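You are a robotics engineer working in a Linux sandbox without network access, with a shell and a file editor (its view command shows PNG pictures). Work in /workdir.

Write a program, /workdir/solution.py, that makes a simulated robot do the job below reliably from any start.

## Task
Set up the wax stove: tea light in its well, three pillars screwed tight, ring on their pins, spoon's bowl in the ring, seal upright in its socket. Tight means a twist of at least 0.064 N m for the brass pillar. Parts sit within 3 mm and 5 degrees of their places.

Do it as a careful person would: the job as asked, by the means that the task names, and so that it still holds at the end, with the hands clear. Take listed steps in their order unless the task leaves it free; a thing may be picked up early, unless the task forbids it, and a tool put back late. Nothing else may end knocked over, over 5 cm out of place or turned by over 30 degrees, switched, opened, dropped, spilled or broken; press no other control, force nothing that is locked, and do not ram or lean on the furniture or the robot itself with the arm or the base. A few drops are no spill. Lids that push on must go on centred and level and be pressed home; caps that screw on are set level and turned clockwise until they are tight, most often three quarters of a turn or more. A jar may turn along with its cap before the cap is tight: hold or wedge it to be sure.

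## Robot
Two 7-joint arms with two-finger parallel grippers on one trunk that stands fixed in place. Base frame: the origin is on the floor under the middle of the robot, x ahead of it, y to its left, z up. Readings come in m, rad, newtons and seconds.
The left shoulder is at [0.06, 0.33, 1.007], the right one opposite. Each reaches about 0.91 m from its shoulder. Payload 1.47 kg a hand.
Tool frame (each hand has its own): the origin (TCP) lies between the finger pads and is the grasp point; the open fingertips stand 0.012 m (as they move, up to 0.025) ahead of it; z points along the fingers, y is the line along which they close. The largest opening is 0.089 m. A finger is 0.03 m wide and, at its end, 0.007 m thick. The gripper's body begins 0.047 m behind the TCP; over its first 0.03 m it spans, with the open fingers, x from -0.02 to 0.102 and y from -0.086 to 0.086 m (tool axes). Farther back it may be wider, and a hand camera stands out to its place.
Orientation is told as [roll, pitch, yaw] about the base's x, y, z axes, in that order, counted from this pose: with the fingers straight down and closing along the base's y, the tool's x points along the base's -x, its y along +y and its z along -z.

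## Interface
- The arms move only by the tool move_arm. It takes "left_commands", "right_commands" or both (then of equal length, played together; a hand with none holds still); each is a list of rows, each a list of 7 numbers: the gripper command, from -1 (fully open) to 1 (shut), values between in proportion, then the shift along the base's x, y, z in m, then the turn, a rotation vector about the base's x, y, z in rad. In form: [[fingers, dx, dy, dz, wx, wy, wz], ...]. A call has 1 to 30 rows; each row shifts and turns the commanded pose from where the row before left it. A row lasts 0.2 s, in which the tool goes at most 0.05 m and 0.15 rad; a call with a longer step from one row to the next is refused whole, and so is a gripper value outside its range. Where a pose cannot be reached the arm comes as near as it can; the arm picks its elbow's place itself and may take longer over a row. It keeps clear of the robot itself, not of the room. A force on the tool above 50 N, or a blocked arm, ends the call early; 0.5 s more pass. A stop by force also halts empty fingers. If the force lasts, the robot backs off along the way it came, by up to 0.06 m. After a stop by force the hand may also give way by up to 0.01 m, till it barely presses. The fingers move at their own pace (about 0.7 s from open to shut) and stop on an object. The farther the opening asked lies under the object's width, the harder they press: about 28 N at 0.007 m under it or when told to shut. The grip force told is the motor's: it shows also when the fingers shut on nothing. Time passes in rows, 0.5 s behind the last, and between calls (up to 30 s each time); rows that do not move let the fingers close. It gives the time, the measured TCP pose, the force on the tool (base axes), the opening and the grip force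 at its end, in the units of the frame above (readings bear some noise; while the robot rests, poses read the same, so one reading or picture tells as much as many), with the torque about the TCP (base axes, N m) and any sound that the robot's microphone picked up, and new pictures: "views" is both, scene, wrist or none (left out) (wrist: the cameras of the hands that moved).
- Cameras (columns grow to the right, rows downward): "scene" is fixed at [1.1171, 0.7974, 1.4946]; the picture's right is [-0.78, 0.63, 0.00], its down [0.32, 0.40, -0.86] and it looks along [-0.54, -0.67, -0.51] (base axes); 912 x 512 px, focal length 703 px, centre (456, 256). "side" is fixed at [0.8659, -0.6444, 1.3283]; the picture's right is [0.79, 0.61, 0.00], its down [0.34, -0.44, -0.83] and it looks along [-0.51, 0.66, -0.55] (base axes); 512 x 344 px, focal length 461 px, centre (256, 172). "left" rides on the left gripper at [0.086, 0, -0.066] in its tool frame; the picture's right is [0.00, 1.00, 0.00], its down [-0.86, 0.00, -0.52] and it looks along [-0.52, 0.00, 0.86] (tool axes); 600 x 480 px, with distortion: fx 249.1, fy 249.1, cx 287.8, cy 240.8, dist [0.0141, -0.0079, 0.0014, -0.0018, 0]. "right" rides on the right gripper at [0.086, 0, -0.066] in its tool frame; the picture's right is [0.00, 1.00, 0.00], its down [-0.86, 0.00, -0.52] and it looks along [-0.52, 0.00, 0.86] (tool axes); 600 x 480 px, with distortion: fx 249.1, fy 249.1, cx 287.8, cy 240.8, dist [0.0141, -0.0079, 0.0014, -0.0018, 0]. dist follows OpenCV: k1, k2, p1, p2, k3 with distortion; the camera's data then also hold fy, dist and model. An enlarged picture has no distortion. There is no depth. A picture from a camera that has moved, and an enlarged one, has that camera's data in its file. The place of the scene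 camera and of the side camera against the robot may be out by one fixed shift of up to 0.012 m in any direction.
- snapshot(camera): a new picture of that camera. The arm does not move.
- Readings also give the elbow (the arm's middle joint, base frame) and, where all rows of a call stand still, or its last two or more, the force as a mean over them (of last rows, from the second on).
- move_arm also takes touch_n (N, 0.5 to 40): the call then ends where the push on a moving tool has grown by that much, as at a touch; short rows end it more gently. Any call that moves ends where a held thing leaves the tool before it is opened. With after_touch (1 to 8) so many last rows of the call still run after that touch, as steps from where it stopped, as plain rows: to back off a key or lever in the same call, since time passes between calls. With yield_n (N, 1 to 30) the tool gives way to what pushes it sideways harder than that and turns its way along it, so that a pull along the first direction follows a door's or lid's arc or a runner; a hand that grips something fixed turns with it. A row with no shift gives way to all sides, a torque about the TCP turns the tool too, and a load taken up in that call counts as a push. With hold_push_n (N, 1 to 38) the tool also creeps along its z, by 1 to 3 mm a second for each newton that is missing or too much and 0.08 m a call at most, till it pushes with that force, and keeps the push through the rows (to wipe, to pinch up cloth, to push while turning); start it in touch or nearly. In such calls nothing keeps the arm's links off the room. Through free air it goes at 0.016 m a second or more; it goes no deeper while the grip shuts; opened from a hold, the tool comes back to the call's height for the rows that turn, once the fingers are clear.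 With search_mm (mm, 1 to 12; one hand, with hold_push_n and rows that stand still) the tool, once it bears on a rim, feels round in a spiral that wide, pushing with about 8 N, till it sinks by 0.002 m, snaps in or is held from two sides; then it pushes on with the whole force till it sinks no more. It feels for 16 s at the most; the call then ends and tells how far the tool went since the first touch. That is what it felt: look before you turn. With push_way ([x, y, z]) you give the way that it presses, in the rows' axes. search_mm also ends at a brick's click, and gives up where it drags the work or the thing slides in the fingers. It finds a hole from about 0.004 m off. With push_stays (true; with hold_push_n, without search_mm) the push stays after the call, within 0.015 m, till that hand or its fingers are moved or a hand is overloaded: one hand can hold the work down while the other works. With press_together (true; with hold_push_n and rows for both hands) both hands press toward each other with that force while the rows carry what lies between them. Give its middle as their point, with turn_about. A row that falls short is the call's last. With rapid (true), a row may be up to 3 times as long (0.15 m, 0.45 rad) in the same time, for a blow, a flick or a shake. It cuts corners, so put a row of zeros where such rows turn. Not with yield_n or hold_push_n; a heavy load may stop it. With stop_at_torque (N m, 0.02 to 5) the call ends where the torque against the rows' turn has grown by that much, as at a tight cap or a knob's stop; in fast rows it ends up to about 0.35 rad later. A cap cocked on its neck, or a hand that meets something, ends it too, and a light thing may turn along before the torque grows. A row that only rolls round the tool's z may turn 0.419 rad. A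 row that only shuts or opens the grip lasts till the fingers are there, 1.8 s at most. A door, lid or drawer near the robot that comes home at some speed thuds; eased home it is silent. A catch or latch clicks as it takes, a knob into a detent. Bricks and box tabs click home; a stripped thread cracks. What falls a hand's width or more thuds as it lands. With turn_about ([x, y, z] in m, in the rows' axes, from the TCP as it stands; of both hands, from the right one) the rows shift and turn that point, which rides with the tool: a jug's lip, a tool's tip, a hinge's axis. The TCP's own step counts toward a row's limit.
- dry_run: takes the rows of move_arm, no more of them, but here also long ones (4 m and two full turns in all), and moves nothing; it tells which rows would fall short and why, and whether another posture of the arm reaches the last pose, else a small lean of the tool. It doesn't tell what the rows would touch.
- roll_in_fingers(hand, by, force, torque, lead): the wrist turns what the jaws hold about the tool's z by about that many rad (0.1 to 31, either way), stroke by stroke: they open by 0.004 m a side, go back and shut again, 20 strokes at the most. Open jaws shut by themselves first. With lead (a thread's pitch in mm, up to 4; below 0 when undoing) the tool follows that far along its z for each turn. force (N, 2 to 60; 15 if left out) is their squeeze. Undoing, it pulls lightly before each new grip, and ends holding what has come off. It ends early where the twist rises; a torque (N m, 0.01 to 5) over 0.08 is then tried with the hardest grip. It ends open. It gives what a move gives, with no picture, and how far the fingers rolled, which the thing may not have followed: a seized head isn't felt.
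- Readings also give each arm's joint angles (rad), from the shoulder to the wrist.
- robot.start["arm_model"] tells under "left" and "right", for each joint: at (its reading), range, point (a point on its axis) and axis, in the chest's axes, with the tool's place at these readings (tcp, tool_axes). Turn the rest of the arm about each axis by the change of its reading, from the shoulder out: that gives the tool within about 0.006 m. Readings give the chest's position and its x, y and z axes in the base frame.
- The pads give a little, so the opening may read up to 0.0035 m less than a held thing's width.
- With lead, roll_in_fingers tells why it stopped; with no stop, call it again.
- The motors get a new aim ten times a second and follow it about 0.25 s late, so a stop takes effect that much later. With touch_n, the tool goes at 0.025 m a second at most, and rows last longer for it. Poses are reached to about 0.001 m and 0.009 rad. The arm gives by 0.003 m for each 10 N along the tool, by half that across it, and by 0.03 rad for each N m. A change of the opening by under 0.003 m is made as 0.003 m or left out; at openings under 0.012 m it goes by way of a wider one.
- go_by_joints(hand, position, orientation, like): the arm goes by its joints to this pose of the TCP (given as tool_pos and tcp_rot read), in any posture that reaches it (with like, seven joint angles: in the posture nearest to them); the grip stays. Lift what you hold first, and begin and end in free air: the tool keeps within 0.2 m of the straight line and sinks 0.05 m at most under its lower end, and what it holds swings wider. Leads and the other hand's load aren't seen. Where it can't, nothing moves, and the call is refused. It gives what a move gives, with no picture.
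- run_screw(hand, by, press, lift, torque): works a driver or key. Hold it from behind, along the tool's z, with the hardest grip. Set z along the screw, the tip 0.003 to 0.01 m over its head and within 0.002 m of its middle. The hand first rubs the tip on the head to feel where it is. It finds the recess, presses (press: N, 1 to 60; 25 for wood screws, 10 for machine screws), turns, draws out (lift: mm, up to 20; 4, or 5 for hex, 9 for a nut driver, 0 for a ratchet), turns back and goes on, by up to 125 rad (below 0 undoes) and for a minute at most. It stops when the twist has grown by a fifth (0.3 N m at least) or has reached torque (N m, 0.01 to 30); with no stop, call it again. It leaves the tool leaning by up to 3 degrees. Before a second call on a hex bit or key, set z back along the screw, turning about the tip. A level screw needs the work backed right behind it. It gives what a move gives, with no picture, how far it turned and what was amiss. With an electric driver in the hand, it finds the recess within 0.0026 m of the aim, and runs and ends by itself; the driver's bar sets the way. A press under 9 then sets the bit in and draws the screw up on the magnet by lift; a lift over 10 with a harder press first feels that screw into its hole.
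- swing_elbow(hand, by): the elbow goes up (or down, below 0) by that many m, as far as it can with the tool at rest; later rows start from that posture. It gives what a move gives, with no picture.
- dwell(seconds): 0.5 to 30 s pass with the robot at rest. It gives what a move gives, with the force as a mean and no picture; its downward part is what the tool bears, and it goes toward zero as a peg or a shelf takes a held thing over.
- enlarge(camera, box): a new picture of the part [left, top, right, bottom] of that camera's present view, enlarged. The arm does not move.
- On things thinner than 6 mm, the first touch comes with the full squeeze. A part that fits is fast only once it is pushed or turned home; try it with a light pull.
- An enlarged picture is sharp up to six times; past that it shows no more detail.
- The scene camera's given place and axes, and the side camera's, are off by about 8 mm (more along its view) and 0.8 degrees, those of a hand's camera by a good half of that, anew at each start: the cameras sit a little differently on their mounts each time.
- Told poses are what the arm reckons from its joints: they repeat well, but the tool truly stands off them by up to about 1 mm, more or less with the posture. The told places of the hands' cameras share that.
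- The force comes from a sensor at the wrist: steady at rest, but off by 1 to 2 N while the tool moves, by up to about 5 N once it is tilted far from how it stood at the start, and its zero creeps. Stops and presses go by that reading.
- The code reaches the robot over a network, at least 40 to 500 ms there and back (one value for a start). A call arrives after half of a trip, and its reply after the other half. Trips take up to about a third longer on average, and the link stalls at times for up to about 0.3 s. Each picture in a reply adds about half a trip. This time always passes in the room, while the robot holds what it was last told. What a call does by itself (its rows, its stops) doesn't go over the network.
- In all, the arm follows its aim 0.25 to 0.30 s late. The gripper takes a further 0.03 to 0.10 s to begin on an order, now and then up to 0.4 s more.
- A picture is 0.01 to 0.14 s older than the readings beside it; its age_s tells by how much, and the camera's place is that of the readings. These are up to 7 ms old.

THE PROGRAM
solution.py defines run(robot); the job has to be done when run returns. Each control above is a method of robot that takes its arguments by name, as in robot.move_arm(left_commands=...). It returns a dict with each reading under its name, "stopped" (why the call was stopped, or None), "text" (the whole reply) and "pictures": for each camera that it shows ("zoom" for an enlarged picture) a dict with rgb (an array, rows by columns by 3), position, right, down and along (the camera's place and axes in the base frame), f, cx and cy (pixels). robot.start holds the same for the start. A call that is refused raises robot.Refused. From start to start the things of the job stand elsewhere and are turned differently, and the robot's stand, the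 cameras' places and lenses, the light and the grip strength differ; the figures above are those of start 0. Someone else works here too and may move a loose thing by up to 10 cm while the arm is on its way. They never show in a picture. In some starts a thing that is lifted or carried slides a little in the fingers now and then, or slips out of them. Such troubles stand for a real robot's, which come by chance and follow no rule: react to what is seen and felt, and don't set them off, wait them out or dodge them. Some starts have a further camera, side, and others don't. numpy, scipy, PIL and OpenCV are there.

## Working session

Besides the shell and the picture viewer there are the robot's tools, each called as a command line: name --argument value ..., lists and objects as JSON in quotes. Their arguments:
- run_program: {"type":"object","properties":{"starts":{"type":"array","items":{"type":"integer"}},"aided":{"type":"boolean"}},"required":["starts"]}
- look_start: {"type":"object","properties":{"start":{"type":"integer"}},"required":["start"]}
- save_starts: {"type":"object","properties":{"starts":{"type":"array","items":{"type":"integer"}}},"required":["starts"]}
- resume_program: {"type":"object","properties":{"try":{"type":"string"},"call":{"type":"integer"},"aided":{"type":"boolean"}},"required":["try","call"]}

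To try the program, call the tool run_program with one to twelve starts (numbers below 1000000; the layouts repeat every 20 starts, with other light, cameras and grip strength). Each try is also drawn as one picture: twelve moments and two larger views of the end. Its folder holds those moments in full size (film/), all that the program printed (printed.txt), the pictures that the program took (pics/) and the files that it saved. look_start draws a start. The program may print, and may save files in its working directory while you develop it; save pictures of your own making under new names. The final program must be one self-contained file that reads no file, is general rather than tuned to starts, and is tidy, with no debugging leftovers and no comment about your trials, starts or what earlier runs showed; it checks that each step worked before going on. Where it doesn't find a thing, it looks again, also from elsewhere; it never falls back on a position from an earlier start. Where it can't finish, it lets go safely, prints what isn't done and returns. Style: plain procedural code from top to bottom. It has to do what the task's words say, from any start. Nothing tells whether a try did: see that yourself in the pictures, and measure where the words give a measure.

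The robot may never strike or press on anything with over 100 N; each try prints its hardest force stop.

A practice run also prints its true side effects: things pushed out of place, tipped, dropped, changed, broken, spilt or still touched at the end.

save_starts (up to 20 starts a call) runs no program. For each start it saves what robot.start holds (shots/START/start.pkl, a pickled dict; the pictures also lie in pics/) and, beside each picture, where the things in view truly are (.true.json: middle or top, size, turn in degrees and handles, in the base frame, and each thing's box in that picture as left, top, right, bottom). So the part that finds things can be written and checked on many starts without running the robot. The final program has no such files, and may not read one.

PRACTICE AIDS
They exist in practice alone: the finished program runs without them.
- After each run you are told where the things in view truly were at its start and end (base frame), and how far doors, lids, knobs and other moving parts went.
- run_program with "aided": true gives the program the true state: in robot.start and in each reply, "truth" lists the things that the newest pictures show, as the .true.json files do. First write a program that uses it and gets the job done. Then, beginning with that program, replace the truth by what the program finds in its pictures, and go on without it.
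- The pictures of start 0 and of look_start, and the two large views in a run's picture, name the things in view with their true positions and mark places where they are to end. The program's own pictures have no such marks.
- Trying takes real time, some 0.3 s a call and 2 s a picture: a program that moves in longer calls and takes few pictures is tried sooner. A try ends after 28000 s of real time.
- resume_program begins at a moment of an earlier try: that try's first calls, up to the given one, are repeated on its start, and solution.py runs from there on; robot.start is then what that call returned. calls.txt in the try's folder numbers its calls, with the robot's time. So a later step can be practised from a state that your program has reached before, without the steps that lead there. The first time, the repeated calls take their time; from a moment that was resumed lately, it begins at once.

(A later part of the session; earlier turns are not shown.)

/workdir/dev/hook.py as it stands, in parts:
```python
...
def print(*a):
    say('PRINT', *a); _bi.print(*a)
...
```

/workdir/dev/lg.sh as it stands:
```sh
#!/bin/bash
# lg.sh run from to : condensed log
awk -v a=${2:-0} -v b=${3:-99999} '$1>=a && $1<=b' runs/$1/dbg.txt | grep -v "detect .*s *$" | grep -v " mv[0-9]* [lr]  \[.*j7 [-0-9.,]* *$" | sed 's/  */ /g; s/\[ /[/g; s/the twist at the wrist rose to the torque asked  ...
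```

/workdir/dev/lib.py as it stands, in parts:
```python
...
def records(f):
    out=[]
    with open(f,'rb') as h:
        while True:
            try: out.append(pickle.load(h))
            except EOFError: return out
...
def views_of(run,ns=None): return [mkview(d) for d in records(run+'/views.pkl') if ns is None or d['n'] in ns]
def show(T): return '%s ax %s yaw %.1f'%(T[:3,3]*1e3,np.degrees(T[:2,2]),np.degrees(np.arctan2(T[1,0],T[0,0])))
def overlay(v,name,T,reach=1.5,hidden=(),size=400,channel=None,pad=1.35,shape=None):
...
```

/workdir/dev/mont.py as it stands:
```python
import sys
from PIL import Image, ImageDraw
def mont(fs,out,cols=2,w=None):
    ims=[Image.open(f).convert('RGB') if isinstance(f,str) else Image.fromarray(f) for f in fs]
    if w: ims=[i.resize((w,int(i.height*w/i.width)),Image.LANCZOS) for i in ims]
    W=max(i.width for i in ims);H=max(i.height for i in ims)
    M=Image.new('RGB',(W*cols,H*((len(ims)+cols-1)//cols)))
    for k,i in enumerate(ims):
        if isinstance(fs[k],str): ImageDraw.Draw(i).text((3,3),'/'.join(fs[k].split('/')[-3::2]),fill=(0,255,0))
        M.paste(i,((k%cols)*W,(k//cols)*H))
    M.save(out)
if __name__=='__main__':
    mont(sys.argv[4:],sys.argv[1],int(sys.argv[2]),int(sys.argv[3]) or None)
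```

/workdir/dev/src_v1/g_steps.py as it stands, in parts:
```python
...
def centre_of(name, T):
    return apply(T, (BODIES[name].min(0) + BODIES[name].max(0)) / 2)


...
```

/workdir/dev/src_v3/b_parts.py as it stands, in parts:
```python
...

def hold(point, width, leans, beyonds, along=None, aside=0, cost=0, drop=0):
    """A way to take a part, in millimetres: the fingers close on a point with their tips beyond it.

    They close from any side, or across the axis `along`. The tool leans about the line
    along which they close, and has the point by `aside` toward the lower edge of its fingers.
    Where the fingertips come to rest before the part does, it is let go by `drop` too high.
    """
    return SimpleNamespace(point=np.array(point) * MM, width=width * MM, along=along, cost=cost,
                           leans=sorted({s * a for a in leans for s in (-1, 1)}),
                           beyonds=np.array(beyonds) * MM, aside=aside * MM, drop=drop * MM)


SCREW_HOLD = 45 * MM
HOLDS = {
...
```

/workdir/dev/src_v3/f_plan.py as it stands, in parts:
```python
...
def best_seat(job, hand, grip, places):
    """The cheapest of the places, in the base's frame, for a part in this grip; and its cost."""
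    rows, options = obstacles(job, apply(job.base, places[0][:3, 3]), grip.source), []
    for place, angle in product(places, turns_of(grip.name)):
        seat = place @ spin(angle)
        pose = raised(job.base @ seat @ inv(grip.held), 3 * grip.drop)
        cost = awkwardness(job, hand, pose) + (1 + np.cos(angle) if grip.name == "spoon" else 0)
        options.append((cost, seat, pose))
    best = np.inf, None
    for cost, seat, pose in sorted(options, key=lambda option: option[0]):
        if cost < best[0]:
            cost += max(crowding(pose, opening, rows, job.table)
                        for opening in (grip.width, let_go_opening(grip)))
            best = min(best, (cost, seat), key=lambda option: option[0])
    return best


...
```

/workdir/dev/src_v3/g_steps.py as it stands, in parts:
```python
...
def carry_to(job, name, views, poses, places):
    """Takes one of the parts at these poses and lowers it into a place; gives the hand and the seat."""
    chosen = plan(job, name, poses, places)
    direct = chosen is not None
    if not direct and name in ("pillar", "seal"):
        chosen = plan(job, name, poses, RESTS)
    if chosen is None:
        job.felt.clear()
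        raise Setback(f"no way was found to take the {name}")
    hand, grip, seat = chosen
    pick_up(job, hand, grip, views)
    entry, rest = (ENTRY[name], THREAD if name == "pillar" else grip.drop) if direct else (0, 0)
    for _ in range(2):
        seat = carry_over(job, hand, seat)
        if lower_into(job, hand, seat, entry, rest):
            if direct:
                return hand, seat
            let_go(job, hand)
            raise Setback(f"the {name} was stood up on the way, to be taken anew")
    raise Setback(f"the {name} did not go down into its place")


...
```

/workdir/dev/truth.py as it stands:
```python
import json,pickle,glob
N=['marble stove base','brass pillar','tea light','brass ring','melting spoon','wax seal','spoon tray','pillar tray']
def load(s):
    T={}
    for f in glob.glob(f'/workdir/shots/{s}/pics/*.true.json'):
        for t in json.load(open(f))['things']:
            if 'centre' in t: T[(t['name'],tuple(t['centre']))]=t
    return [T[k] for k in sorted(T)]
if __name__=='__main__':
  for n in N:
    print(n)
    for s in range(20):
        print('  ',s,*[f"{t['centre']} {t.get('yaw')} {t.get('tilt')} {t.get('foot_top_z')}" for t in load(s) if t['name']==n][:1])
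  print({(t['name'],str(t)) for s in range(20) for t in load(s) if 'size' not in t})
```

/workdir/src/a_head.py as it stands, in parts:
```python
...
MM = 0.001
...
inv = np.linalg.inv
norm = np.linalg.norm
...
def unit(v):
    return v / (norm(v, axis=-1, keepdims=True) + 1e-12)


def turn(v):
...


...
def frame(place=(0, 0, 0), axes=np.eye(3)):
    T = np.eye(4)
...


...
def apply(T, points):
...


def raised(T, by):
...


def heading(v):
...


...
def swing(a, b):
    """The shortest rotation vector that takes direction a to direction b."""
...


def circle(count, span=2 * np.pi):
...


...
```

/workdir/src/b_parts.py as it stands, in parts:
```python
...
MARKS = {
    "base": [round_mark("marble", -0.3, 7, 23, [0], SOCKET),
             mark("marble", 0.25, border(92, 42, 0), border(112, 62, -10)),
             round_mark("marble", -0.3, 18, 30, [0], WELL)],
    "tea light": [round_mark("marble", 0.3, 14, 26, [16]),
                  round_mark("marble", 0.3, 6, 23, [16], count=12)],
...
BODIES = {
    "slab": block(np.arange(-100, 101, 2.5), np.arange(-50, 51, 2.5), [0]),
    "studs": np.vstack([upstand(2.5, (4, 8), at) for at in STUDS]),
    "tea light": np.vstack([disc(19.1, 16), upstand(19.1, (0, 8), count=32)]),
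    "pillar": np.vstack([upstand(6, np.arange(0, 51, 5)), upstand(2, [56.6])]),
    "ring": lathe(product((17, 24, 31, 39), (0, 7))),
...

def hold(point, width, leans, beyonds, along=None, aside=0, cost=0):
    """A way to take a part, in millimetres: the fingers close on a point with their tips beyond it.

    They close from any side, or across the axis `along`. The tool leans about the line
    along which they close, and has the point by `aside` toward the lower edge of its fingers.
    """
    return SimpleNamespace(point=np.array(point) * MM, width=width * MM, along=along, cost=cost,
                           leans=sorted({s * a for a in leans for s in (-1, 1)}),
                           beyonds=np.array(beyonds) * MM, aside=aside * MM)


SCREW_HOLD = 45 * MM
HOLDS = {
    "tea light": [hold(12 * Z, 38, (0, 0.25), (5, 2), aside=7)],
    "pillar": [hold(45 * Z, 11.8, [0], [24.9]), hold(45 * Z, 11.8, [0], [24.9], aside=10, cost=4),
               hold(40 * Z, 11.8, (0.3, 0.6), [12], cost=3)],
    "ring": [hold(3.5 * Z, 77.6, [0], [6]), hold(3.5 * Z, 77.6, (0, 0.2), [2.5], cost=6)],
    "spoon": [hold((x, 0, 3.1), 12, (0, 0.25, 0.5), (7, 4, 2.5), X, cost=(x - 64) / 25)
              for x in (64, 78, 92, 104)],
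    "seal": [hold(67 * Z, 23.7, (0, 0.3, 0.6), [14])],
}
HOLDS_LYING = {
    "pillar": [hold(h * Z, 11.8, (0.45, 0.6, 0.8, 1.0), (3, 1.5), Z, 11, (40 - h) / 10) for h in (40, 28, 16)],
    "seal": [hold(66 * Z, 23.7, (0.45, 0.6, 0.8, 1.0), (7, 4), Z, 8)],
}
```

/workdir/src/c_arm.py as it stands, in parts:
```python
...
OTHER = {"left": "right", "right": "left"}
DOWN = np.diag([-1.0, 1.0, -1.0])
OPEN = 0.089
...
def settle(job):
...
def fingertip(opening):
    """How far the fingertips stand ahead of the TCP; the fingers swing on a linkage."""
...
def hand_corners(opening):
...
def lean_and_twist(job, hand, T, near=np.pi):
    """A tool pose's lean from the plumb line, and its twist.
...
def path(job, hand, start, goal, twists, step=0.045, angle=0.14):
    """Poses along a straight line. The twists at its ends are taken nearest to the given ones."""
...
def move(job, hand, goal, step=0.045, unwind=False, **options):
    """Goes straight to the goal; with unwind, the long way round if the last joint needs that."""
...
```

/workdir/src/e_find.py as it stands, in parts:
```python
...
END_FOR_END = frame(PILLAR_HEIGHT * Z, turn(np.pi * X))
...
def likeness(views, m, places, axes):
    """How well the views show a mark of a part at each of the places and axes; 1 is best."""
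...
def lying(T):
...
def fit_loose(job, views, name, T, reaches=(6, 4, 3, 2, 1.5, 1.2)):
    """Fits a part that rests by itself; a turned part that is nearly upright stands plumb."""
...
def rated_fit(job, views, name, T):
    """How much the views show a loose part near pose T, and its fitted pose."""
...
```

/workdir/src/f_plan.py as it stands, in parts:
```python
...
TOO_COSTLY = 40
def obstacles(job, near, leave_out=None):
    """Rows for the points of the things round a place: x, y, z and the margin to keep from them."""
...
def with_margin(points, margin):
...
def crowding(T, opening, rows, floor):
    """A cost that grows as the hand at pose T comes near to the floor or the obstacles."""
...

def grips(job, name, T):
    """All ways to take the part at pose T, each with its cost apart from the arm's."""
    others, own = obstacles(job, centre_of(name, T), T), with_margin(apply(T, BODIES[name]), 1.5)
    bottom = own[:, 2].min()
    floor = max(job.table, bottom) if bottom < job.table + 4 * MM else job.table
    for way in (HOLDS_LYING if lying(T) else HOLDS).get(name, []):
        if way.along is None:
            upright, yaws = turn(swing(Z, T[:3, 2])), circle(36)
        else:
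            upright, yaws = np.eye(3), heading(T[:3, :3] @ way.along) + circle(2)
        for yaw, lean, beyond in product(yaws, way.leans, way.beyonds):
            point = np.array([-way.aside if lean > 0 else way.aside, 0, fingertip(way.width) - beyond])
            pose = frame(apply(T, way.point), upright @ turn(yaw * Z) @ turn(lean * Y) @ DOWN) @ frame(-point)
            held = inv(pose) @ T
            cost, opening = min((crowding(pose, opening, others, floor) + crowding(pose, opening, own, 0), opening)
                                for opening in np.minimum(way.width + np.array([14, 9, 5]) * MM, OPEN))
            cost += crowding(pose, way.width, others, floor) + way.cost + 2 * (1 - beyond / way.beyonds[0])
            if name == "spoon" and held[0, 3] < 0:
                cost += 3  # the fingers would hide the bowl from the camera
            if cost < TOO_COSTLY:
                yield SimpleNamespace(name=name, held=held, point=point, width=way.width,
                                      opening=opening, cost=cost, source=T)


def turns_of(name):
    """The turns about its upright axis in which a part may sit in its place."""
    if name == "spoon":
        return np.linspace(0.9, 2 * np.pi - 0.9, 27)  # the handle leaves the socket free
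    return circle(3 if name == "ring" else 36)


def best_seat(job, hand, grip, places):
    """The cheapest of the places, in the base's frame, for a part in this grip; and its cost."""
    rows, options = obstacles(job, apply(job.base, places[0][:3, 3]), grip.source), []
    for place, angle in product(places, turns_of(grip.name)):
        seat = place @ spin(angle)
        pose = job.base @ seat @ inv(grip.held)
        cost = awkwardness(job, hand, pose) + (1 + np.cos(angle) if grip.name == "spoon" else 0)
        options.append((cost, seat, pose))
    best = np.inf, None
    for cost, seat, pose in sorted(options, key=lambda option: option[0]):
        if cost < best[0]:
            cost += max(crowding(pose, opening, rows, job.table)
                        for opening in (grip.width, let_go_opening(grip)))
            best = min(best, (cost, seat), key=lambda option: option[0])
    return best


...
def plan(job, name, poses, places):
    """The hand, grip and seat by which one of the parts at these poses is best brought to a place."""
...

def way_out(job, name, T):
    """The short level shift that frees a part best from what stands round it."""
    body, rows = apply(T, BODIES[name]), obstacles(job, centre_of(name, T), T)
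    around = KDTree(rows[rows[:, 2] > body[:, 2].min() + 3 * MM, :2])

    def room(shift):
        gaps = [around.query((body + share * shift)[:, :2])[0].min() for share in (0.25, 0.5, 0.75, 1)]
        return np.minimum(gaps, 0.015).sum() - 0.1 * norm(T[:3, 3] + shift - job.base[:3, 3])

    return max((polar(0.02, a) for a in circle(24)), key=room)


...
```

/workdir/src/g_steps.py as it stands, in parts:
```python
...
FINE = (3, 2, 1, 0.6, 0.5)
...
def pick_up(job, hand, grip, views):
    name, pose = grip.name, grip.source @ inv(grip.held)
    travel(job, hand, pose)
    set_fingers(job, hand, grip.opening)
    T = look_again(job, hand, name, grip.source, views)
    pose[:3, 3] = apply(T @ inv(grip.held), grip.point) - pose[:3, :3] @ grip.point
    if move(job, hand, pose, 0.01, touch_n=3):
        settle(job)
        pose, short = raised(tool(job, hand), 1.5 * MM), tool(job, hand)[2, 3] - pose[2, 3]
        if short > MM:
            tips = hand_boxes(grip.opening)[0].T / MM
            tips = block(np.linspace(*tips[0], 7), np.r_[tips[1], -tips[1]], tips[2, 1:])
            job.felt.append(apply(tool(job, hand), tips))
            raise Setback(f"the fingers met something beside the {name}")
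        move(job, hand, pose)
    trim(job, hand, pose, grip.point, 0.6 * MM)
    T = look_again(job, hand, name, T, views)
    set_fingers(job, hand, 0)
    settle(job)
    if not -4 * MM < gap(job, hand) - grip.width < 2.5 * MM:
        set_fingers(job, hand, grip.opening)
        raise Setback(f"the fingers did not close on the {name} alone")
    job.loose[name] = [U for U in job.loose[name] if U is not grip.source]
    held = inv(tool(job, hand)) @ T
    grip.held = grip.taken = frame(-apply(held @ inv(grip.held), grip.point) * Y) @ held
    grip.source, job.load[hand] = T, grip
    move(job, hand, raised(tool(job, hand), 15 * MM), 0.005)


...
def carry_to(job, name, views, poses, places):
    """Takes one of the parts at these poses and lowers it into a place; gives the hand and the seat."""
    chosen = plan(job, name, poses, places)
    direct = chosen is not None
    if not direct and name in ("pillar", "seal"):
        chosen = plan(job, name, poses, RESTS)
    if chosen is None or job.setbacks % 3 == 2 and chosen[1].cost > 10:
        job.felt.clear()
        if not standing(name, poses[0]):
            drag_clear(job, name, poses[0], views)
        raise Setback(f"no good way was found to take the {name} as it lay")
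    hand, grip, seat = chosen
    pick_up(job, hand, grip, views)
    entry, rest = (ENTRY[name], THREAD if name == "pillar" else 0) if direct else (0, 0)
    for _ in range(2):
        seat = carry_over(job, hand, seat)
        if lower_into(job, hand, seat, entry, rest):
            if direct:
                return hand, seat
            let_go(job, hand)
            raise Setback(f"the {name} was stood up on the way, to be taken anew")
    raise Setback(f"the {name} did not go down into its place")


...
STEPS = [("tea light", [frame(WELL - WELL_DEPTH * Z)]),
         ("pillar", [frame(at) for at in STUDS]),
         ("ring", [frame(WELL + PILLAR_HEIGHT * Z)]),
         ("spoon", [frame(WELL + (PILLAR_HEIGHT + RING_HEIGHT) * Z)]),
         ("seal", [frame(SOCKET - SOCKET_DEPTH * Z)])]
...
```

```bash
cd /workdir && python3 - <<'E'
p='src/b_parts.py'; s=open(p).read()
a=s.index('def hold(point'); b=s.index('SCREW_HOLD =')
s=s[:a]+'''def hold(point, width, leans, beyonds, along=None, aside=0, cost=0, drop=0):
    """A way to take a part, in millimetres: the fingers close on a point with their tips beyond it.

    They close from any side, or across the axis `along`. The tool leans about the line
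    along which they close, and has the point by `aside` toward the lower edge of its fingers.
    Where the fingertips come to rest before the part does, it is let go by `drop` too high.
    """
    return SimpleNamespace(point=np.array(point) * MM, width=width * MM, along=along, cost=cost,
                           leans=sorted({s * a for a in leans for s in (-1, 1)}),
                           beyonds=np.array(beyonds) * MM, aside=aside * MM, drop=drop * MM)


'''+s[b:]
s=s.replace('''              for x in (64, 78, 92, 104)],
''','''              for x in (64, 78, 92, 104)]
    + [hold(0.85 * Z, 41.8, [0], [4], aside=5, cost=8, drop=3.2)],
''')
open(p,'w').write(s)
p='src/f_plan.py'; s=open(p).read()
a=s.index('def grips('); b=s.index('def turns_of')
s=s[:a]+'''def approaches(way, T):
    """The axes from which the tool may come at a hold on a part at pose T, each with a cost."""
    if way.along is None:
        return [(turn(swing(Z, T[:3, 2])) @ turn(yaw * Z), 0) for yaw in circle(36)]
    return [(turn(yaw * Z) @ turn(roll * X), 8 * abs(roll))
            for yaw in heading(T[:3, :3] @ way.along) + circle(2) for roll in (0, -0.25, 0.25)]


def grips(job, name, T):
    """All ways to take the part at pose T, each with its cost apart from the arm's."""
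    others, own = obstacles(job, centre_of(name, T), T), with_margin(apply(T, BODIES[name]), 1.5)
    bottom = own[:, 2].min()
    floor = max(job.table, bottom) if bottom < job.table + 4 * MM else job.table
    for way in (HOLDS_LYING if lying(T) else HOLDS).get(name, []):
        for (axes, extra), lean, beyond in product(approaches(way, T), way.leans, way.beyonds):
            point = np.array([-way.aside if lean > 0 else way.aside, 0, fingertip(way.width) - beyond])
            pose = frame(apply(T, way.point), axes @ turn(lean * Y) @ DOWN) @ frame(-point)
            held = inv(pose) @ T
            cost, opening = min((crowding(pose, opening, others, floor) + crowding(pose, opening, own, 0), opening)
                                for opening in np.minimum(way.width + np.array([14, 9, 5]) * MM, OPEN))
            cost += crowding(pose, way.width, others, floor) + way.cost + extra + 2 * (1 - beyond / way.beyonds[0])
            if name == "spoon" and held[0, 3] < 0:
                cost += 3  # the fingers would hide the bowl from the camera
            if cost < TOO_COSTLY:
                yield SimpleNamespace(name=name, held=held, point=point, width=way.width, drop=way.drop,
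                                      opening=opening, cost=cost, source=T)


'''+s[b:]
s=s.replace("        pose = job.base @ seat @ inv(grip.held)\n        cost = awk","        pose = raised(job.base @ seat @ inv(grip.held), 3 * grip.drop)\n        cost = awk")
s=s.replace("\n\n\n\n\ndef way_out","\n\n\ndef way_out")
open(p,'w').write(s)
p='src/g_steps.py'; s=open(p).read()
s=s.replace('THREAD if name == "pillar" else 0) if direct','THREAD if name == "pillar" else grip.drop) if direct')
s=s.replace('''    if move(job, hand, pose, 0.01, touch_n=3):
        settle(job)
        pose, short''','''    above = frame(0.02 * unit(Z - pose[2, 1] * pose[:3, 1])) @ pose
    if move(job, hand, above, 0.01, touch_n=3) or move(job, hand, pose, 0.01, touch_n=3):
        settle(job)
        pose, short''')
open(p,'w').write(s)
E
cat > dev/t7.py <<'E'
# planner test for the spoon on logged poses, one run per layout
exec(open('dev/lib.py').read())
import time
def within_reach(*a): return True
def take_turn(job,h): job.parked={OTHER[h]}
def st_of(r):
    S=[s[1] for s in records(r+'/states.pkl')]
    S=[s for s in S if len(s['done'])==5 and s['loose']['spoon']] or [s for s in S if s['loose']['spoon']][-1:]
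    return S[0] if S else None
for L in map(int,sys.argv[1:]):
    for r in sorted(glob.glob('runs/01[1-6]_start*'))[::-1]:
        if int(r.split('start')[1])%20==L and os.path.exists(r+'/states.pkl') and st_of(r):
            job=SimpleNamespace(**st_of(r)); job.felt=[]
            if len(job.done)<5: job.done=[(n,P) for n,Ps in STEPS[:3] for P in Ps]; job.loose.update({'ring':[],'pillar':[],'tea light':[]})
            F=[f for f in records(r+'/fits.pkl') if f['name']=='spoon' and len(f['views'])>1]
            if F: job.loose['spoon']=[F[0]['T']]
            t0=time.time(); out=plan(job,'spoon',job.loose['spoon'],STEPS[3][1])
            if out is None: print(L,r,'NONE',show(job.loose['spoon'][0])); break
            h,gr,seat=out; a,b=gr.source@inv(gr.held),job.base@seat@inv(gr.held)
            print(L,r[5:],h,'%.1fs c%.1f w%.0f o%.0f b%.1f roll %.2f l%.2f/%.2f'%(time.time()-t0,gr.cost,gr.width*1e3,gr.opening*1e3,1e3*(fingertip(gr.width)-gr.point[2]),a[2,1],norm(lean_and_twist(job,h,a)[0]),norm(lean_and_twist(job,h,b)[0])),show(gr.held),flush=True); break
    else: print(L,'no data')
E
python3 dev/t7.py $(seq 0 19)
```

```text
0 016_start100 right 0.8s c0.6 w12 o26 b7.0 roll -0.00 l0.25/0.07 [64.07  0.04 17.39] ax [-3.24 -0.77] yaw 180.0
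1 016_start101 right 1.0s c0.9 w12 o26 b7.0 roll 0.00 l0.25/0.02 [64.02 -0.06 20.48] ax [-0.48  1.12] yaw 180.0
2 016_start102 left 1.3s c8.1 w42 o56 b4.0 roll -0.04 l0.16/0.00 [ 5.   -0.   20.55] ax [-0.  0.] yaw 172.7
3 016_start103 left 1.0s c0.3 w12 o26 b7.0 roll 0.00 l0.00/0.16 [63.72  0.01 11.17] ax [-8.78 -0.15] yaw 180.0
4 016_start104 right 1.2s c8.2 w42 o56 b4.0 roll -0.05 l0.05/0.00 [ 5.   -0.   20.55] ax [-0.  0.] yaw 26.3
5 016_start105 right 0.9s c3.6 w12 o26 b7.0 roll 0.25 l0.25/0.39 [62.68  3.14  5.02] ax [-14.55  16.37] yaw -176.3
6 016_start106 right 0.8s c3.1 w12 o26 b4.0 roll 0.00 l0.25/0.40 [95.46  0.12 62.3 ] ax [21.19 -2.3 ] yaw 180.0
7 runs/016_start107 NONE [ 494.21 -252.2   771.92] ax [-7.89 11.95] yaw 91.7
8 011_start48 right 1.1s c3.5 w12 o21 b4.0 roll -0.00 l0.00/0.20 [103.77  -0.46  13.38] ax [-5.77  8.57] yaw 180.0
9 011_start49 right 0.7s c0.3 w12 o26 b7.0 roll 0.00 l0.00/0.26 [61.55  0.19 35.74] ax [13.23 -3.44] yaw -180.0
10 014_start50 right 1.1s c0.3 w12 o26 b7.0 roll -0.00 l0.00/0.02 [64.01  0.08 20.69] ax [-0.29 -1.41] yaw 180.0
11 015_start51 right 1.5s c5.7 w12 o26 b7.0 roll 0.25 l0.25/0.26 [-64.     0.82  14.85] ax [ 5.6 13.4] yaw -1.4
12 015_start52 right 1.1s c1.4 w12 o26 b7.0 roll 0.00 l0.00/0.02 [92.04 -0.01 19.15] ax [-1.16  0.18] yaw -180.0
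13 015_start53 right 1.3s c1.9 w12 o21 b7.0 roll -0.00 l0.25/0.21 [89.45 -0.19 39.65] ax [11.62  3.45] yaw -180.0
14 015_start54 right 1.2s c4.4 w12 o26 b4.0 roll 0.00 l0.00/0.18 [63.39  0.46 30.27] ax [ 5.58 -8.56] yaw -180.0
15 015_start55 right 1.0s c1.1 w12 o26 b7.0 roll 0.00 l0.00/0.01 [63.99  0.04 21.19] ax [ 0.15 -0.8 ] yaw -180.0
16 015_start56 right 1.0s c0.3 w12 o26 b7.0 roll -0.00 l0.00/0.03 [64.05  0.07 19.88] ax [-1.02 -1.38] yaw -180.0
17 015_start57 right 1.1s c8.7 w42 o56 b4.0 roll -0.19 l0.24/0.02 [ 5.   -0.   20.55] ax [0. 0.] yaw 47.1
18 015_start58 right 1.0s c3.0 w12 o26 b4.0 roll 0.00 l0.00/0.20 [91.85  0.54 14.88] ax [-5.57 -9.94] yaw -180.0
19 no data
```

```bash
cd /workdir && python3 - <<'E'
p='dev/t7.py'; s=open(p).read()
s=s.replace("""if f['name']=='spoon' and len(f['views'])>1]
            if F: job.loose['spoon']=[F[0]['T']]""","""if f['name']=='spoon']
            i=[i for i,f in enumerate(F) if len(f['views'])==1]
            if i: job.loose['spoon']=[F[i[0]+1]['T']]""")
open(p,'w').write(s)
E
python3 dev/t7.py 2 4 5 7 8 11 17; cat > /tmp/a.py <<'E'
sys_argv=[]
exec(open('dev/t7.py').read().split('for L in map')[0])
r='runs/016_start107'
job=SimpleNamespace(**st_of(r)); job.felt=[]
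F=[f for f in records(r+'/fits.pkl') if f['name']=='spoon']; i=[i for i,f in enumerate(F) if len(f['views'])==1]
T=F[i[0]+1]['T']; job.loose['spoon']=[T]; print(show(T), job.table)
TOO_COSTLY=1e9
others=obstacles(job,centre_of('spoon',T),T); own=with_margin(apply(T,BODIES['spoon']),1.5)
G=sorted(grips(job,'spoon',T),key=lambda g:g.cost)
for g in G[:12]:
    P=T@inv(g.held)
    print('c%.1f w%.0f o%.0f b%.1f roll %.2f'%(g.cost,g.width*1e3,g.opening*1e3,1e3*(fingertip(g.width)-g.point[2]),P[2,1]),show(g.held),'low %.1f'%(1e3*apply(P,hand_corners(g.opening))[:,2].min()),crowding(P,g.opening,others,0),crowding(P,g.opening,own,0))
E
python3 /tmp/a.py
```

```text
2 016_start102 left 2.1s c8.2 w42 o56 b4.0 roll 0.00 l0.09/0.00 [ 5.    0.   20.55] ax [-0. -0.] yaw 175.2
4 016_start104 right 1.9s c8.2 w42 o56 b4.0 roll -0.07 l0.10/0.00 [ 5.   -0.   20.55] ax [0. 0.] yaw 30.1
5 016_start105 right 2.1s c3.9 w12 o26 b7.0 roll 0.25 l0.25/0.40 [62.67  3.14  4.96] ax [-14.6   16.58] yaw -176.3
7 runs/016_start107 NONE [ 494.01 -252.01  772.48] ax [-13.99   7.74] yaw 92.9
8 011_start48 right 2.1s c2.4 w12 o26 b2.5 roll -0.00 l0.00/0.20 [64.05 -0.52 20.55] ax [-4.34  9.55] yaw -180.0
11 015_start51 right 2.0s c5.7 w12 o26 b7.0 roll 0.25 l0.25/0.29 [-63.98   0.79  14.57] ax [ 5.84 15.17] yaw -1.5
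17 015_start57 right 1.0s c0.6 w12 o26 b7.0 roll -0.00 l0.00/0.47 [63.96  1.38 14.28] ax [ -5.12 -25.56] yaw -180.0
[ 494.01 -252.01  772.48] ax [-13.99   7.74] yaw 92.9 0.7591895202072071
c40.7 w42 o56 b4.0 roll 0.24 [ 5.    0.   20.55] ax [ 0. -0.] yaw -3.9 low 761.4 0.3234138658411767 0.0931898861816083
c77.8 w42 o56 b4.0 roll -0.24 [ 5.   -0.   20.55] ax [-0.  0.] yaw 176.1 low 760.1 0.14791405118796272 0.09318989845315633
c409.9 w12 o17 b2.5 roll -0.25 [96.46 -3.87 61.22] ax [19.77 -0.44] yaw 177.7 low 746.6 3.6631170870154026 0.8659759025003335
c410.2 w12 o17 b4.0 roll -0.25 [96.46 -3.87 59.72] ax [19.77 -0.44] yaw 177.7 low 745.3 4.176564895835124 1.0145788141109486
c410.3 w12 o17 b2.5 roll -0.25 [103.06  -3.87  36.15] ax [ 5.85 -0.44] yaw 177.8 low 749.7 3.7208332136984947 1.1480534291870776
c412.3 w12 o17 b4.0 roll -0.25 [103.06  -3.87  34.65] ax [ 5.85 -0.44] yaw 177.8 low 748.3 6.040979497326751 1.1480534425910154
c412.4 w12 o17 b7.0 roll -0.25 [96.46 -3.87 56.72] ax [19.77 -0.44] yaw 177.7 low 742.8 7.04778241033469 1.148053496281037
c412.9 w12 o17 b2.5 roll 0.25 [-96.46   3.87  61.22] ax [-19.77   0.44] yaw -2.3 low 746.6 3.6631170870148932 0.8659759025004179
c413.2 w12 o17 b2.5 roll -0.25 [91.39 -3.42 11.98] ax [-8.43 -0.44] yaw 177.8 low 755.1 6.492310375729168 1.1480533790807128
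c413.2 w12 o17 b4.0 roll 0.25 [-96.46   3.87  59.72] ax [-19.77   0.44] yaw -2.3 low 745.3 4.17656489583526 1.0145788141109668
c413.3 w12 o17 b2.5 roll 0.25 [-103.06    3.87   36.15] ax [-5.85  0.44] yaw -2.2 low 749.7 3.720833213697933 1.1480534291872064
c415.3 w12 o17 b4.0 roll 0.25 [-103.06    3.87   34.65] ax [-5.85  0.44] yaw -2.2 low 748.3 6.040979497325672 1.1480534425911442
```

```bash
cd /workdir && a=$(grep -m1 "BRING spoon" runs/016_start107/dbg.txt | awk '{print int($1)}'); dev/lg.sh 016_start107 $a $((a+60)) 200 | grep -v "detect seal"; cat > /tmp/a.py <<'E'
exec(open('dev/t7.py').read().split('for L in map')[0])
for r in ('runs/016_start107','runs/011_start47'):
  job=SimpleNamespace(**st_of(r)); job.felt=[]
  F=[f for f in records(r+'/fits.pkl') if f['name']=='spoon']; i=[i for i,f in enumerate(F) if len(f['views'])==1]
  for k in i[:2]:
    f=F[k+1]; V=views_of(r,f['views'])
    for vs in [V]+[[v] for v in V]:
        T,q=fit_loose(job,vs,'spoon',f['T'],FINE); print([v.n for v in vs],show(T),'%.2f'%q,'axis z at 64, 101:',apply(T,[[.064,0,.0031],[.101,0,.0031]])[:,2]*1e3)
E
python3 /tmp/a.py
```

```text
1038.4 fit base [498, 501] [584.9 52.4 781.8] [0.1 0.1] yaw 128.8 q 0.96 moved [0. -0.1 -0.2] ERR [-0.1 0.3 0.8] t0
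1038.4 fit tea light [498, 501] [611.9 19. 776.6] [-0.5 -1. ] yaw -82.0 q 0.91 moved [0.7 -0.6 -0.2] ERR [0.9 -1.1 0.6] t0
1038.4 fit ring [498, 501] [611.5 19.8 832. ] [-0.1 0.1] yaw 8.5 q 0.90 moved [0.2 0.1 -0.4] ERR [0.5 -0.2 0.5] t0
1038.4 BRING spoon after call 501
1046.1 detect spoon [504, 507] 1.3s [0.73 0.73 0.28 0.45 0.4 ] [494. -252.1 772.3] [-12.7 8.1] yaw 92.9 ERR [1.3 -0.5 -3.1] t15
1046.1 FOUND spoon [([0.491, -0.21, 0.767], 15)]
1046.1 PLAN spoon right 0.4s cost 6.3 open 17 held [63.7 -0.7 15.4] [-8.8 12.3] yaw 180.0 seat [-42. 0. 57.5] ax [0. 0.] yaw 160.2 lean 0.00 tw 4.98 st 0.378 lean 0.26 tw 1.73 st 0.525
1055.3 fit spoon [512] [494. -252.1 773.6] [-14.3 4.5] yaw 94.5 q 0.73 moved [0. -0. 1.3] ERR [0.2 -0.1 0.6] t15
1055.3 fit spoon [504, 507, 512] [494. -252. 772.5] [-14.1 7.8] yaw 92.9 q 0.65 moved [-0. 0.1 0.2] ERR [1.4 -0.3 -2.7] t15
1060.3 #513 mv10 r touch_n=3 [490.1 -188. 793.2] F [-0.4, 0.5, 0.3] gap 16.8 row 10: TOUCH
1061.3 PRINT Setback: the fingers met something beside the spoon
1062.7 BRING spoon after call 515
1072.3 detect spoon [519, 522] 1.4s [0.59 0.56 0.38 0.39 0.44] [493.8 -252.1 772.5] [-12.9 5.4] yaw 90.4 ERR [2.9 0.1 -0.4] t15
1072.3 FOUND spoon [([0.491, -0.21, 0.767], 15)]
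1072.3 PLAN spoon right 0.4s cost 11.5 open 17 held [103.8 -0.7 15.3] [-5.5 12.9] yaw 180.0 seat [-42. 0. 57.5] ax [0. 0.] yaw 170.1 lean 0.00 tw 5.10 st 0.394 lean 0.24 tw 1.49 st 0.526
1082.5 fit spoon [527] [494.2 -251.9 773.8] [-14. 4.] yaw 90.1 q 0.66 moved [0.4 0.1 1.2] ERR [3.6 0.3 2. ] t15
1082.5 fit spoon [519, 522, 527] [494.2 -252. 773.1] [-13.8 4.9] yaw 90.1 q 0.62 moved [0.4 0.1 0.6] ERR [3.6 0.2 0.6] t15
1087.5 #528 mv10 r touch_n=3 [492.9 -148.2 793.2] F [-0.5, 0.1, 0.2] gap 17.1 row 10: TOUCH
1088.5 PRINT Setback: the fingers met something beside the spoon
1089.9 BRING spoon after call 530
[504, 507, 512] [ 494.04 -252.04  772.66] ax [-14.04   4.14] yaw 94.5 0.77 axis z at 64, 101: [769.64 766.16]
[504] [ 494.   -251.95  772.73] ax [-14.55   4.5 ] yaw 94.3 0.86 axis z at 64, 101: [769.29 765.57]
[507] [ 493.33 -252.73  771.17] ax [-13.64   4.99] yaw 90.9 0.61 axis z at 64, 101: [768.17 764.7 ]
[512] [ 494.04 -252.14  773.54] ax [-14.17   4.38] yaw 94.6 0.77 axis z at 64, 101: [770.21 766.55]
[519, 522, 527] [ 494.23 -252.01  773.12] ax [-13.72   4.85] yaw 90.1 0.61 axis z at 64, 101: [770.52 767.29]
[519] [ 493.16 -252.29  771.91] ax [-13.94   4.54] yaw 89.4 0.61 axis z at 64, 101: [769.84 766.91]
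[522] [ 494.   -251.17  773.56] ax [-14.09   4.6 ] yaw 90.4 0.60 axis z at 64, 101: [771.15 768.02]
[527] [ 494.23 -251.93  773.9 ] ax [-14.     3.85] yaw 90.0 0.65 axis z at 64, 101: [772.44 769.87]
[287, 290, 295] [ 494.63 -252.14  774.38] ax [-14.74   4.45] yaw 94.5 0.86 axis z at 64, 101: [770.92 767.19]
[287] [ 494.87 -252.61  773.61] ax [-14.14   3.89] yaw 94.5 0.88 axis z at 64, 101: [770.85 767.52]
[290] [ 494.42 -252.69  773.53] ax [-14.4    4.63] yaw 94.5 0.73 axis z at 64, 101: [769.91 766.08]
[295] [ 494.64 -252.1   774.17] ax [-14.52   4.32] yaw 94.6 0.91 axis z at 64, 101: [770.86 767.22]
[287, 290, 295, 300] [ 494.63 -252.14  774.3 ] ax [-14.53   4.49] yaw 94.5 0.90 axis z at 64, 101: [770.82 767.08]
[287] [ 494.87 -252.62  773.6 ] ax [-14.12   3.9 ] yaw 94.5 0.88 axis z at 64, 101: [770.84 767.51]
[290] [ 494.41 -252.69  773.57] ax [-14.49   4.55] yaw 94.4 0.75 axis z at 64, 101: [770.04 766.28]
[295] [ 494.64 -252.1   774.17] ax [-14.51   4.33] yaw 94.6 0.91 axis z at 64, 101: [770.86 767.22]
[300] [ 494.66 -252.03  773.75] ax [-14.42   4.37] yaw 94.4 0.98 axis z at 64, 101: [770.44 766.8 ]
```

```bash
cd /workdir && cat > /tmp/a.py <<'E'
exec(open('dev/t7.py').read().split('for L in map')[0])
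for r in ('runs/016_start107','runs/011_start47','runs/017_start102'):
  job=SimpleNamespace(**(st_of(r))); job.felt=[]
  F=[f for f in records(r+'/fits.pkl') if f['name']=='spoon']; i=[i for i,f in enumerate(F) if len(f['views'])==1]
  f=F[i[0]+1]; T,q=fit_loose(job,views_of(r,f['views']),'spoon',f['T'],FINE); job.loose['spoon']=[T]; print(r,show(T))
  TOO_COSTLY=1e9
  others=obstacles(job,centre_of('spoon',T),T); own=with_margin(apply(T,BODIES['spoon']),1.5)
  G=sorted(grips(job,'spoon',T),key=lambda g:g.cost)
  for g in G[:5]:
    P=T@inv(g.held)
    print('  c%.1f w%.0f o%.0f b%.1f roll %.2f'%(g.cost,g.width*1e3,g.opening*1e3,1e3*(fingertip(g.width)-g.point[2]),P[2,1]),show(g.held),'low %.1f'%(1e3*apply(P,hand_corners(g.opening))[:,2].min()),'%.1f %.1f'%(crowding(P,g.opening,others,0),crowding(P,g.opening,own,0)))
E
python3 /tmp/a.py
```

```text
runs/016_start107 [ 494.04 -252.04  772.66] ax [-14.04   4.14] yaw 94.5
  c5.0 w12 o21 b2.5 roll -0.25 [64.   -1.46 19.67] ax [-5.23 -0.46] yaw 178.7 low 762.7 0.7 0.3
  c6.3 w12 o21 b2.5 roll -0.25 [77.94 -1.79 18.4 ] ax [-5.23 -0.46] yaw 178.7 low 761.4 1.1 0.3
  c6.5 w12 o21 b4.0 roll -0.25 [64.   -1.46 18.17] ax [-5.23 -0.46] yaw 178.7 low 761.2 1.7 0.3
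  c7.0 w12 o17 b4.0 roll -0.00 [103.82  -0.74  14.14] ax [-5.23 13.67] yaw 180.0 low 761.8 2.8 0.6
  c7.1 w12 o17 b2.5 roll -0.00 [103.82  -0.74  15.64] ax [-5.23 13.67] yaw 180.0 low 763.3 2.8 0.6
runs/011_start47 [ 494.63 -252.14  774.38] ax [-14.74   4.45] yaw 94.5
  c4.7 w12 o21 b2.5 roll -0.25 [63.98 -1.61 19.25] ax [-5.59  0.24] yaw 178.6 low 764.0 0.5 0.3
  c5.4 w12 o21 b4.0 roll -0.25 [63.98 -1.61 17.75] ax [-5.59  0.24] yaw 178.6 low 762.5 1.0 0.3
  c5.9 w12 o21 b2.5 roll -0.25 [77.91 -1.96 17.89] ax [-5.59  0.24] yaw 178.6 low 762.6 0.8 0.3
  c6.4 w12 o17 b4.0 roll -0.00 [103.77  -0.78  13.42] ax [-5.59 14.34] yaw -180.0 low 762.8 2.2 0.6
  c6.4 w12 o17 b2.5 roll -0.00 [103.77  -0.78  14.92] ax [-5.59 14.34] yaw -180.0 low 764.3 2.2 0.6
runs/017_start102 [ 404.11 -112.41  772.71] ax [-14.63   6.09] yaw 87.0
  c6.3 w12 o17 b2.5 roll -0.25 [63.99 -1.56 19.56] ax [-5.31  0.85] yaw 178.6 low 763.1 1.2 1.0
  c8.6 w12 o17 b2.5 roll -0.25 [77.93 -1.9  18.25] ax [-5.31  0.85] yaw 178.6 low 761.7 1.8 0.9
  c9.3 w12 o17 b2.5 roll 0.25 [-63.99   1.56  19.56] ax [ 5.31 -0.85] yaw -1.4 low 763.1 1.2 1.0
  c9.4 w12 o17 b4.0 roll -0.25 [63.99 -1.56 18.06] ax [-5.31  0.85] yaw 178.6 low 761.6 3.2 1.0
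  c11.6 w12 o17 b2.5 roll 0.25 [-77.93   1.9   18.25] ax [ 5.31 -0.85] yaw -1.4 low 761.7 1.8 0.9
```

```bash
cd /workdir && dev/lg.sh 018_start103 0 9999 220 | grep "pillar\|PRINT\|TOUCH" | head -30; cat dev/vc.py; cat dev/b3.py
```

```text
 699.0 BRING pillar after call 282
 708.6 detect pillar [285, 288] 2.7s r0.67 [617.9 336.9 774.1] [-26.7 63.3] yaw -155.2 ERR [0.1 2.4 0.3] t90
 725.4 detect pillar [291, 294] 2.6s r0.58 [617. 339.1 774.3] [-26.7 63.3] yaw -107.0 ERR [-0.9 4.6 0.2] t90
 733.5 fit pillar [297] [616.1 339.8 777.5] [-26.4 63.5] yaw -67.0 q 0.90 moved [-0.9 0.7 3.1] ERR [-1.6 5.3 2.2] t90
 733.5 fit pillar [291, 294, 297] [616. 340.9 774.4] [-26.7 63.3] yaw -115.4 q 0.83 moved [-1. 1.8 0. ] ERR [-1.8 6.4 0.2] t90
 742.0 #300 mv8 l touch_n=3 [608.5 351.8 804.5] F [-0.3, -0.8, 0.5] gap 0.0 row 6: TOUCH
 744.4 PRINT Setback: no good way was found to take the pillar as it lay
 746.1 BRING pillar after call 302
 756.5 detect pillar [306, 309] 2.1s r0.78 [583.9 383.9 773.7] [27. -62.9] yaw -65.2 ERR [0.9 -0.4 1.5] t90
 772.4 detect pillar [312, 315] 1.3s r0.88 [584. 384.2 773.7] [26.8 -63.2] yaw -7.1 ERR [0.8 -0.3 0.9] t90
 772.4 PLAN pillar left 1.1s cost 2.2 open 17 held [-24.9 0. 39.5] [63.8 -0. ] yaw -1.3 seat [-67.1 -14.5 0. ] ax [0. 0.] yaw 70.0 lean 0.45 tw 2.00 st 0.523 lean 1.12 tw 1.80 st 0.478
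 780.9 fit pillar [320] [584.7 382.6 775. ] [26.6 -63.3] yaw -34.4 q 1.00 moved [0.7 -1.5 1.3] ERR [1.5 -1.8 2.7] t90
 780.9 fit pillar [312, 315, 320] [584. 384.1 773.7] [26.7 -63.3] yaw -28.2 q 0.97 moved [0. -0. 0.] ERR [0.8 -0.3 0.8] t90
 795.6 fit pillar [329] [584.8 382.3 775.2] [26.7 -63.3] yaw -51.3 q 0.91 moved [0.8 -1.8 1.5] ERR [1.6 -2.1 1.6] t90
 795.6 fit pillar [312, 315, 320, 329] [584. 384.1 773.7] [26.8 -63.2] yaw -64.8 q 0.87 moved [0. -0. 0.] ERR [0.9 -0.4 -0.1] t90
 800.9 TRUE in hand pillar [0.5 0.2 26.6] est [1.1 0. 26.7] tilt 90 z 0.789 call 332
 822.8 #345 mv8 l touch_n=3 [595.8 190.7 823.1] F [-0.3, -0.8, -0.4] gap 11.6 row 8: TOUCH
 933.5 fit pillar [363, 366] [595.1 166.3 782.2] [-0.3 -0.1] yaw -90.7 q 1.00 moved [0.2 0.2 0.1] ERR [0.9 0.2 0.7] t0
1006.7 #404 mv8 r touch_n=3 [573.8 144.9 845.9] F [0.4, 0.2, -2.2] gap 79.6 row 8: TOUCH
1109.5 #463 mv12 r touch_n=3 [596.7 88.1 860.1] F [0.8, 0.4, 0.4] gap 12.0 row 12: TOUCH
1185.4 #506 mv10 r touch_n=3 [481.6 111.7 853.2] F [-0.1, 0.5, -0.4] gap 22.0 row 9: TOUCH
1205.1 PRINT The wax stove is set up.
# vc.py run:n:name ... : overlays for cached cases
exec(open('dev/bench.py').read().split("if __name__")[0])
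C=pickle.load(open('dev/cases.pkl','rb')); rows=[]
for a in sys.argv[1:]:
    r,n,name=a.split(':')
    run,ns,name,job,ds,spot,radius,T,near=[c for c in C if c[0].endswith(r) and c[1][0]==int(n) and c[2]==name][0]
    views=[mkview(d) for d in ds]; F=detect(job,views,name,spot,radius)
    print(a,[('%.2f'%r,show(U)) for r,U in F],[(t['centre'],t['tilt']) for t in T])
    for v in views:
        im=v.rgb.copy()
        for r,U in F:
            for part,spots,_ in visible_outlines(v,SHAPES[name],U,[]):
                for p in project(v,spots): cv2.circle(im,tuple((p*16).astype(int).tolist()),12,(0,255,0),-1,cv2.LINE_AA,4)
        c=project(v,np.array([t['centre'] for t in near or T])).mean(0).clip([150,120],[450,360]).astype(int)
        rows.append(cv2.resize(im[c[1]-120:c[1]+120,c[0]-150:c[0]+150],(400,320),interpolation=cv2.INTER_CUBIC))
while len(rows)%4: rows.append(rows[0]*0)
cv2.imwrite('/tmp/m.png',np.vstack([np.hstack(rows[i:i+4]) for i in range(0,len(rows),4)])[...,::-1])
# b3.py names [patch.py]: detect on the cached cases
exec(open('dev/bench.py').read().split("if __name__")[0])
if len(sys.argv)>2: exec(open(sys.argv[2]).read())
import multiprocessing as mp
cv2.setNumThreads(1)
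C=[c for c in pickle.load(open('dev/cases.pkl','rb')) if c[2] in sys.argv[1].split(',')]
def one(i):
    run,ns,name,job,ds,spot,radius,T,near=C[i]; views=[mkview(d) for d in ds]
    t0=time.process_time(); F=detect(job,views,name,spot,radius); dt=time.process_time()-t0; o=[]
    for t in near:
        if inview(views,np.array(t['centre'])):
            e,r,U=min([(norm(apply(U,MID[name])-t['centre'])*1e3,r,U) for r,U in F],key=lambda x:x[0],default=(99,0,np.eye(4)))
            o.append((name,'T',r if e<15 else 0,e,run,ns,t['tilt'],round(np.degrees(angle_between(U[:3,2],Z))),radius,dt))
    for r,U in F:
        e=min([norm(apply(U,MID[name])-t['centre'])*1e3 for t in T],default=99)
        if e>15: o.append((name,'F',r,e,run,ns,0,round(np.degrees(angle_between(U[:3,2],Z))),radius,dt))
    return o
with mp.Pool(2) as p: L=[x for o in p.map(one,range(len(C)),1) for x in o]
f=lambda x:'   %s r %.2f e %.1f %s %s tilt %s/%s rad %s'%x[1:9]
for n in sorted({x[0] for x in L}):
    T=[x for x in L if x[:2]==(n,'T')]; F=sorted([x for x in L if x[:2]==(n,'F')],key=lambda x:-x[2])
    print(n,len(T),'rating pct 5/10/25/50',np.percentile([x[2] for x in T],[5,10,25,50]).round(2),'err pct 50/75/90',np.percentile([x[3] for x in T],[50,75,90]).round(1),'time %.1f'%np.mean([x[9] for x in T]),'false',len(F))
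    for x in sorted([x for x in T if x[2]<.45 or x[3]>2.8 or abs(x[6]-x[7])>6],key=lambda x:-x[2])[:12]: print(f(x))
    for x in F[:4]: print(f(x))
```

```bash
cd /workdir && cat > /tmp/a.py <<'E'
exec(open('dev/lib.py').read())
r='runs/018_start103'
job=SimpleNamespace(**records(r+'/states.pkl')[0][1])
V=views_of(r,[285,288,291,294,297])
f=[f for f in records(r+'/fits.pkl') if f['name']=='pillar'][1]
T=f['T']; ims=[]
for vs in (V[:2],V[2:4],V[2:]):
    for lab,U in (('as',T),('flip',T@END_FOR_END),('flip+6',T@frame(6*MM*Z)@END_FOR_END),('flip-6',T@frame(-6*MM*Z)@END_FOR_END)):
        ra,W=rated_fit(job,vs,'pillar',U); q=fit_loose(job,vs,'pillar',U)[1]
        print([v.n for v in vs],lab,'%.2f q %.2f'%(ra,q),show(W),apply(W,[0,0,.0285])*1e3, [round(float(likeness(vs,m,W[None,:3,3],W[None,:3,:3])[0]),2) for m in MARKS['pillar']])
print([t['centre'] for t in V[0].truth if t['name']=='brass pillar'])
cv2.imwrite('/tmp/m.png',np.hstack([overlay(v,'pillar',T,size=380,pad=1.6) for v in V])[...,::-1])
E
python3 /tmp/a.py
```

```text
[285, 288] as 0.48 q 0.79 [616.09 340.55 774.39] ax [-25.8   51.16] yaw -113.3 [603.25 366.   774.23] [0.08, 0.99, 0.74]
[285, 288] flip 0.55 q 0.90 [593.37 385.76 774.14] ax [ 25.49 -51.31] yaw -108.7 [606.05 360.24 774.35] [0.12, 1.0, 0.72]
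[285, 288] flip+6 0.55 q 0.90 [593.35 385.8  774.12] ax [ 25.5  -51.31] yaw -109.7 [606.04 360.28 774.34] [0.12, 1.0, 0.73]
[285, 288] flip-6 0.55 q 0.90 [593.38 385.74 774.15] ax [ 25.48 -51.32] yaw -93.5 [606.06 360.22 774.37] [0.12, 1.0, 0.72]
[291, 294] as 0.50 q 0.83 [616.09 340.84 774.34] ax [-25.76  51.18] yaw -126.8 [603.27 366.3  774.21] [-0.01, 1.0, 0.84]
[291, 294] flip 0.56 q 0.92 [593.41 385.88 774.11] ax [ 25.74 -51.19] yaw -122.8 [606.22 360.42 774.23] [0.01, 1.0, 0.83]
[291, 294] flip+6 0.57 q 0.92 [593.41 385.87 774.1 ] ax [ 25.76 -51.18] yaw -122.8 [606.23 360.42 774.24] [0.02, 1.0, 0.84]
[291, 294] flip-6 0.57 q 0.92 [593.42 385.87 774.1 ] ax [ 25.75 -51.18] yaw -120.6 [606.23 360.41 774.24] [0.01, 1.0, 0.84]
[291, 294, 297] as 0.61 q 0.86 [616.03 340.89 774.4 ] ax [-25.74  51.19] yaw -118.9 [603.22 366.36 774.2 ] [0.22, 1.0, 0.92]
[291, 294, 297] flip 0.66 q 0.94 [593.39 385.91 774.09] ax [ 25.73 -51.19] yaw -118.0 [606.19 360.44 774.23] [0.24, 1.0, 0.86]
[291, 294, 297] flip+6 0.66 q 0.94 [593.39 385.91 774.09] ax [ 25.73 -51.19] yaw -122.9 [606.19 360.44 774.23] [0.24, 1.0, 0.86]
[291, 294, 297] flip-6 0.66 q 0.94 [593.39 385.9  774.08] ax [ 25.73 -51.19] yaw -118.6 [606.19 360.44 774.25] [0.24, 1.0, 0.86]
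[[0.585, 0.116, 0.81], [0.605, 0.36, 0.774], [0.547, 0.149, 0.81]]
```

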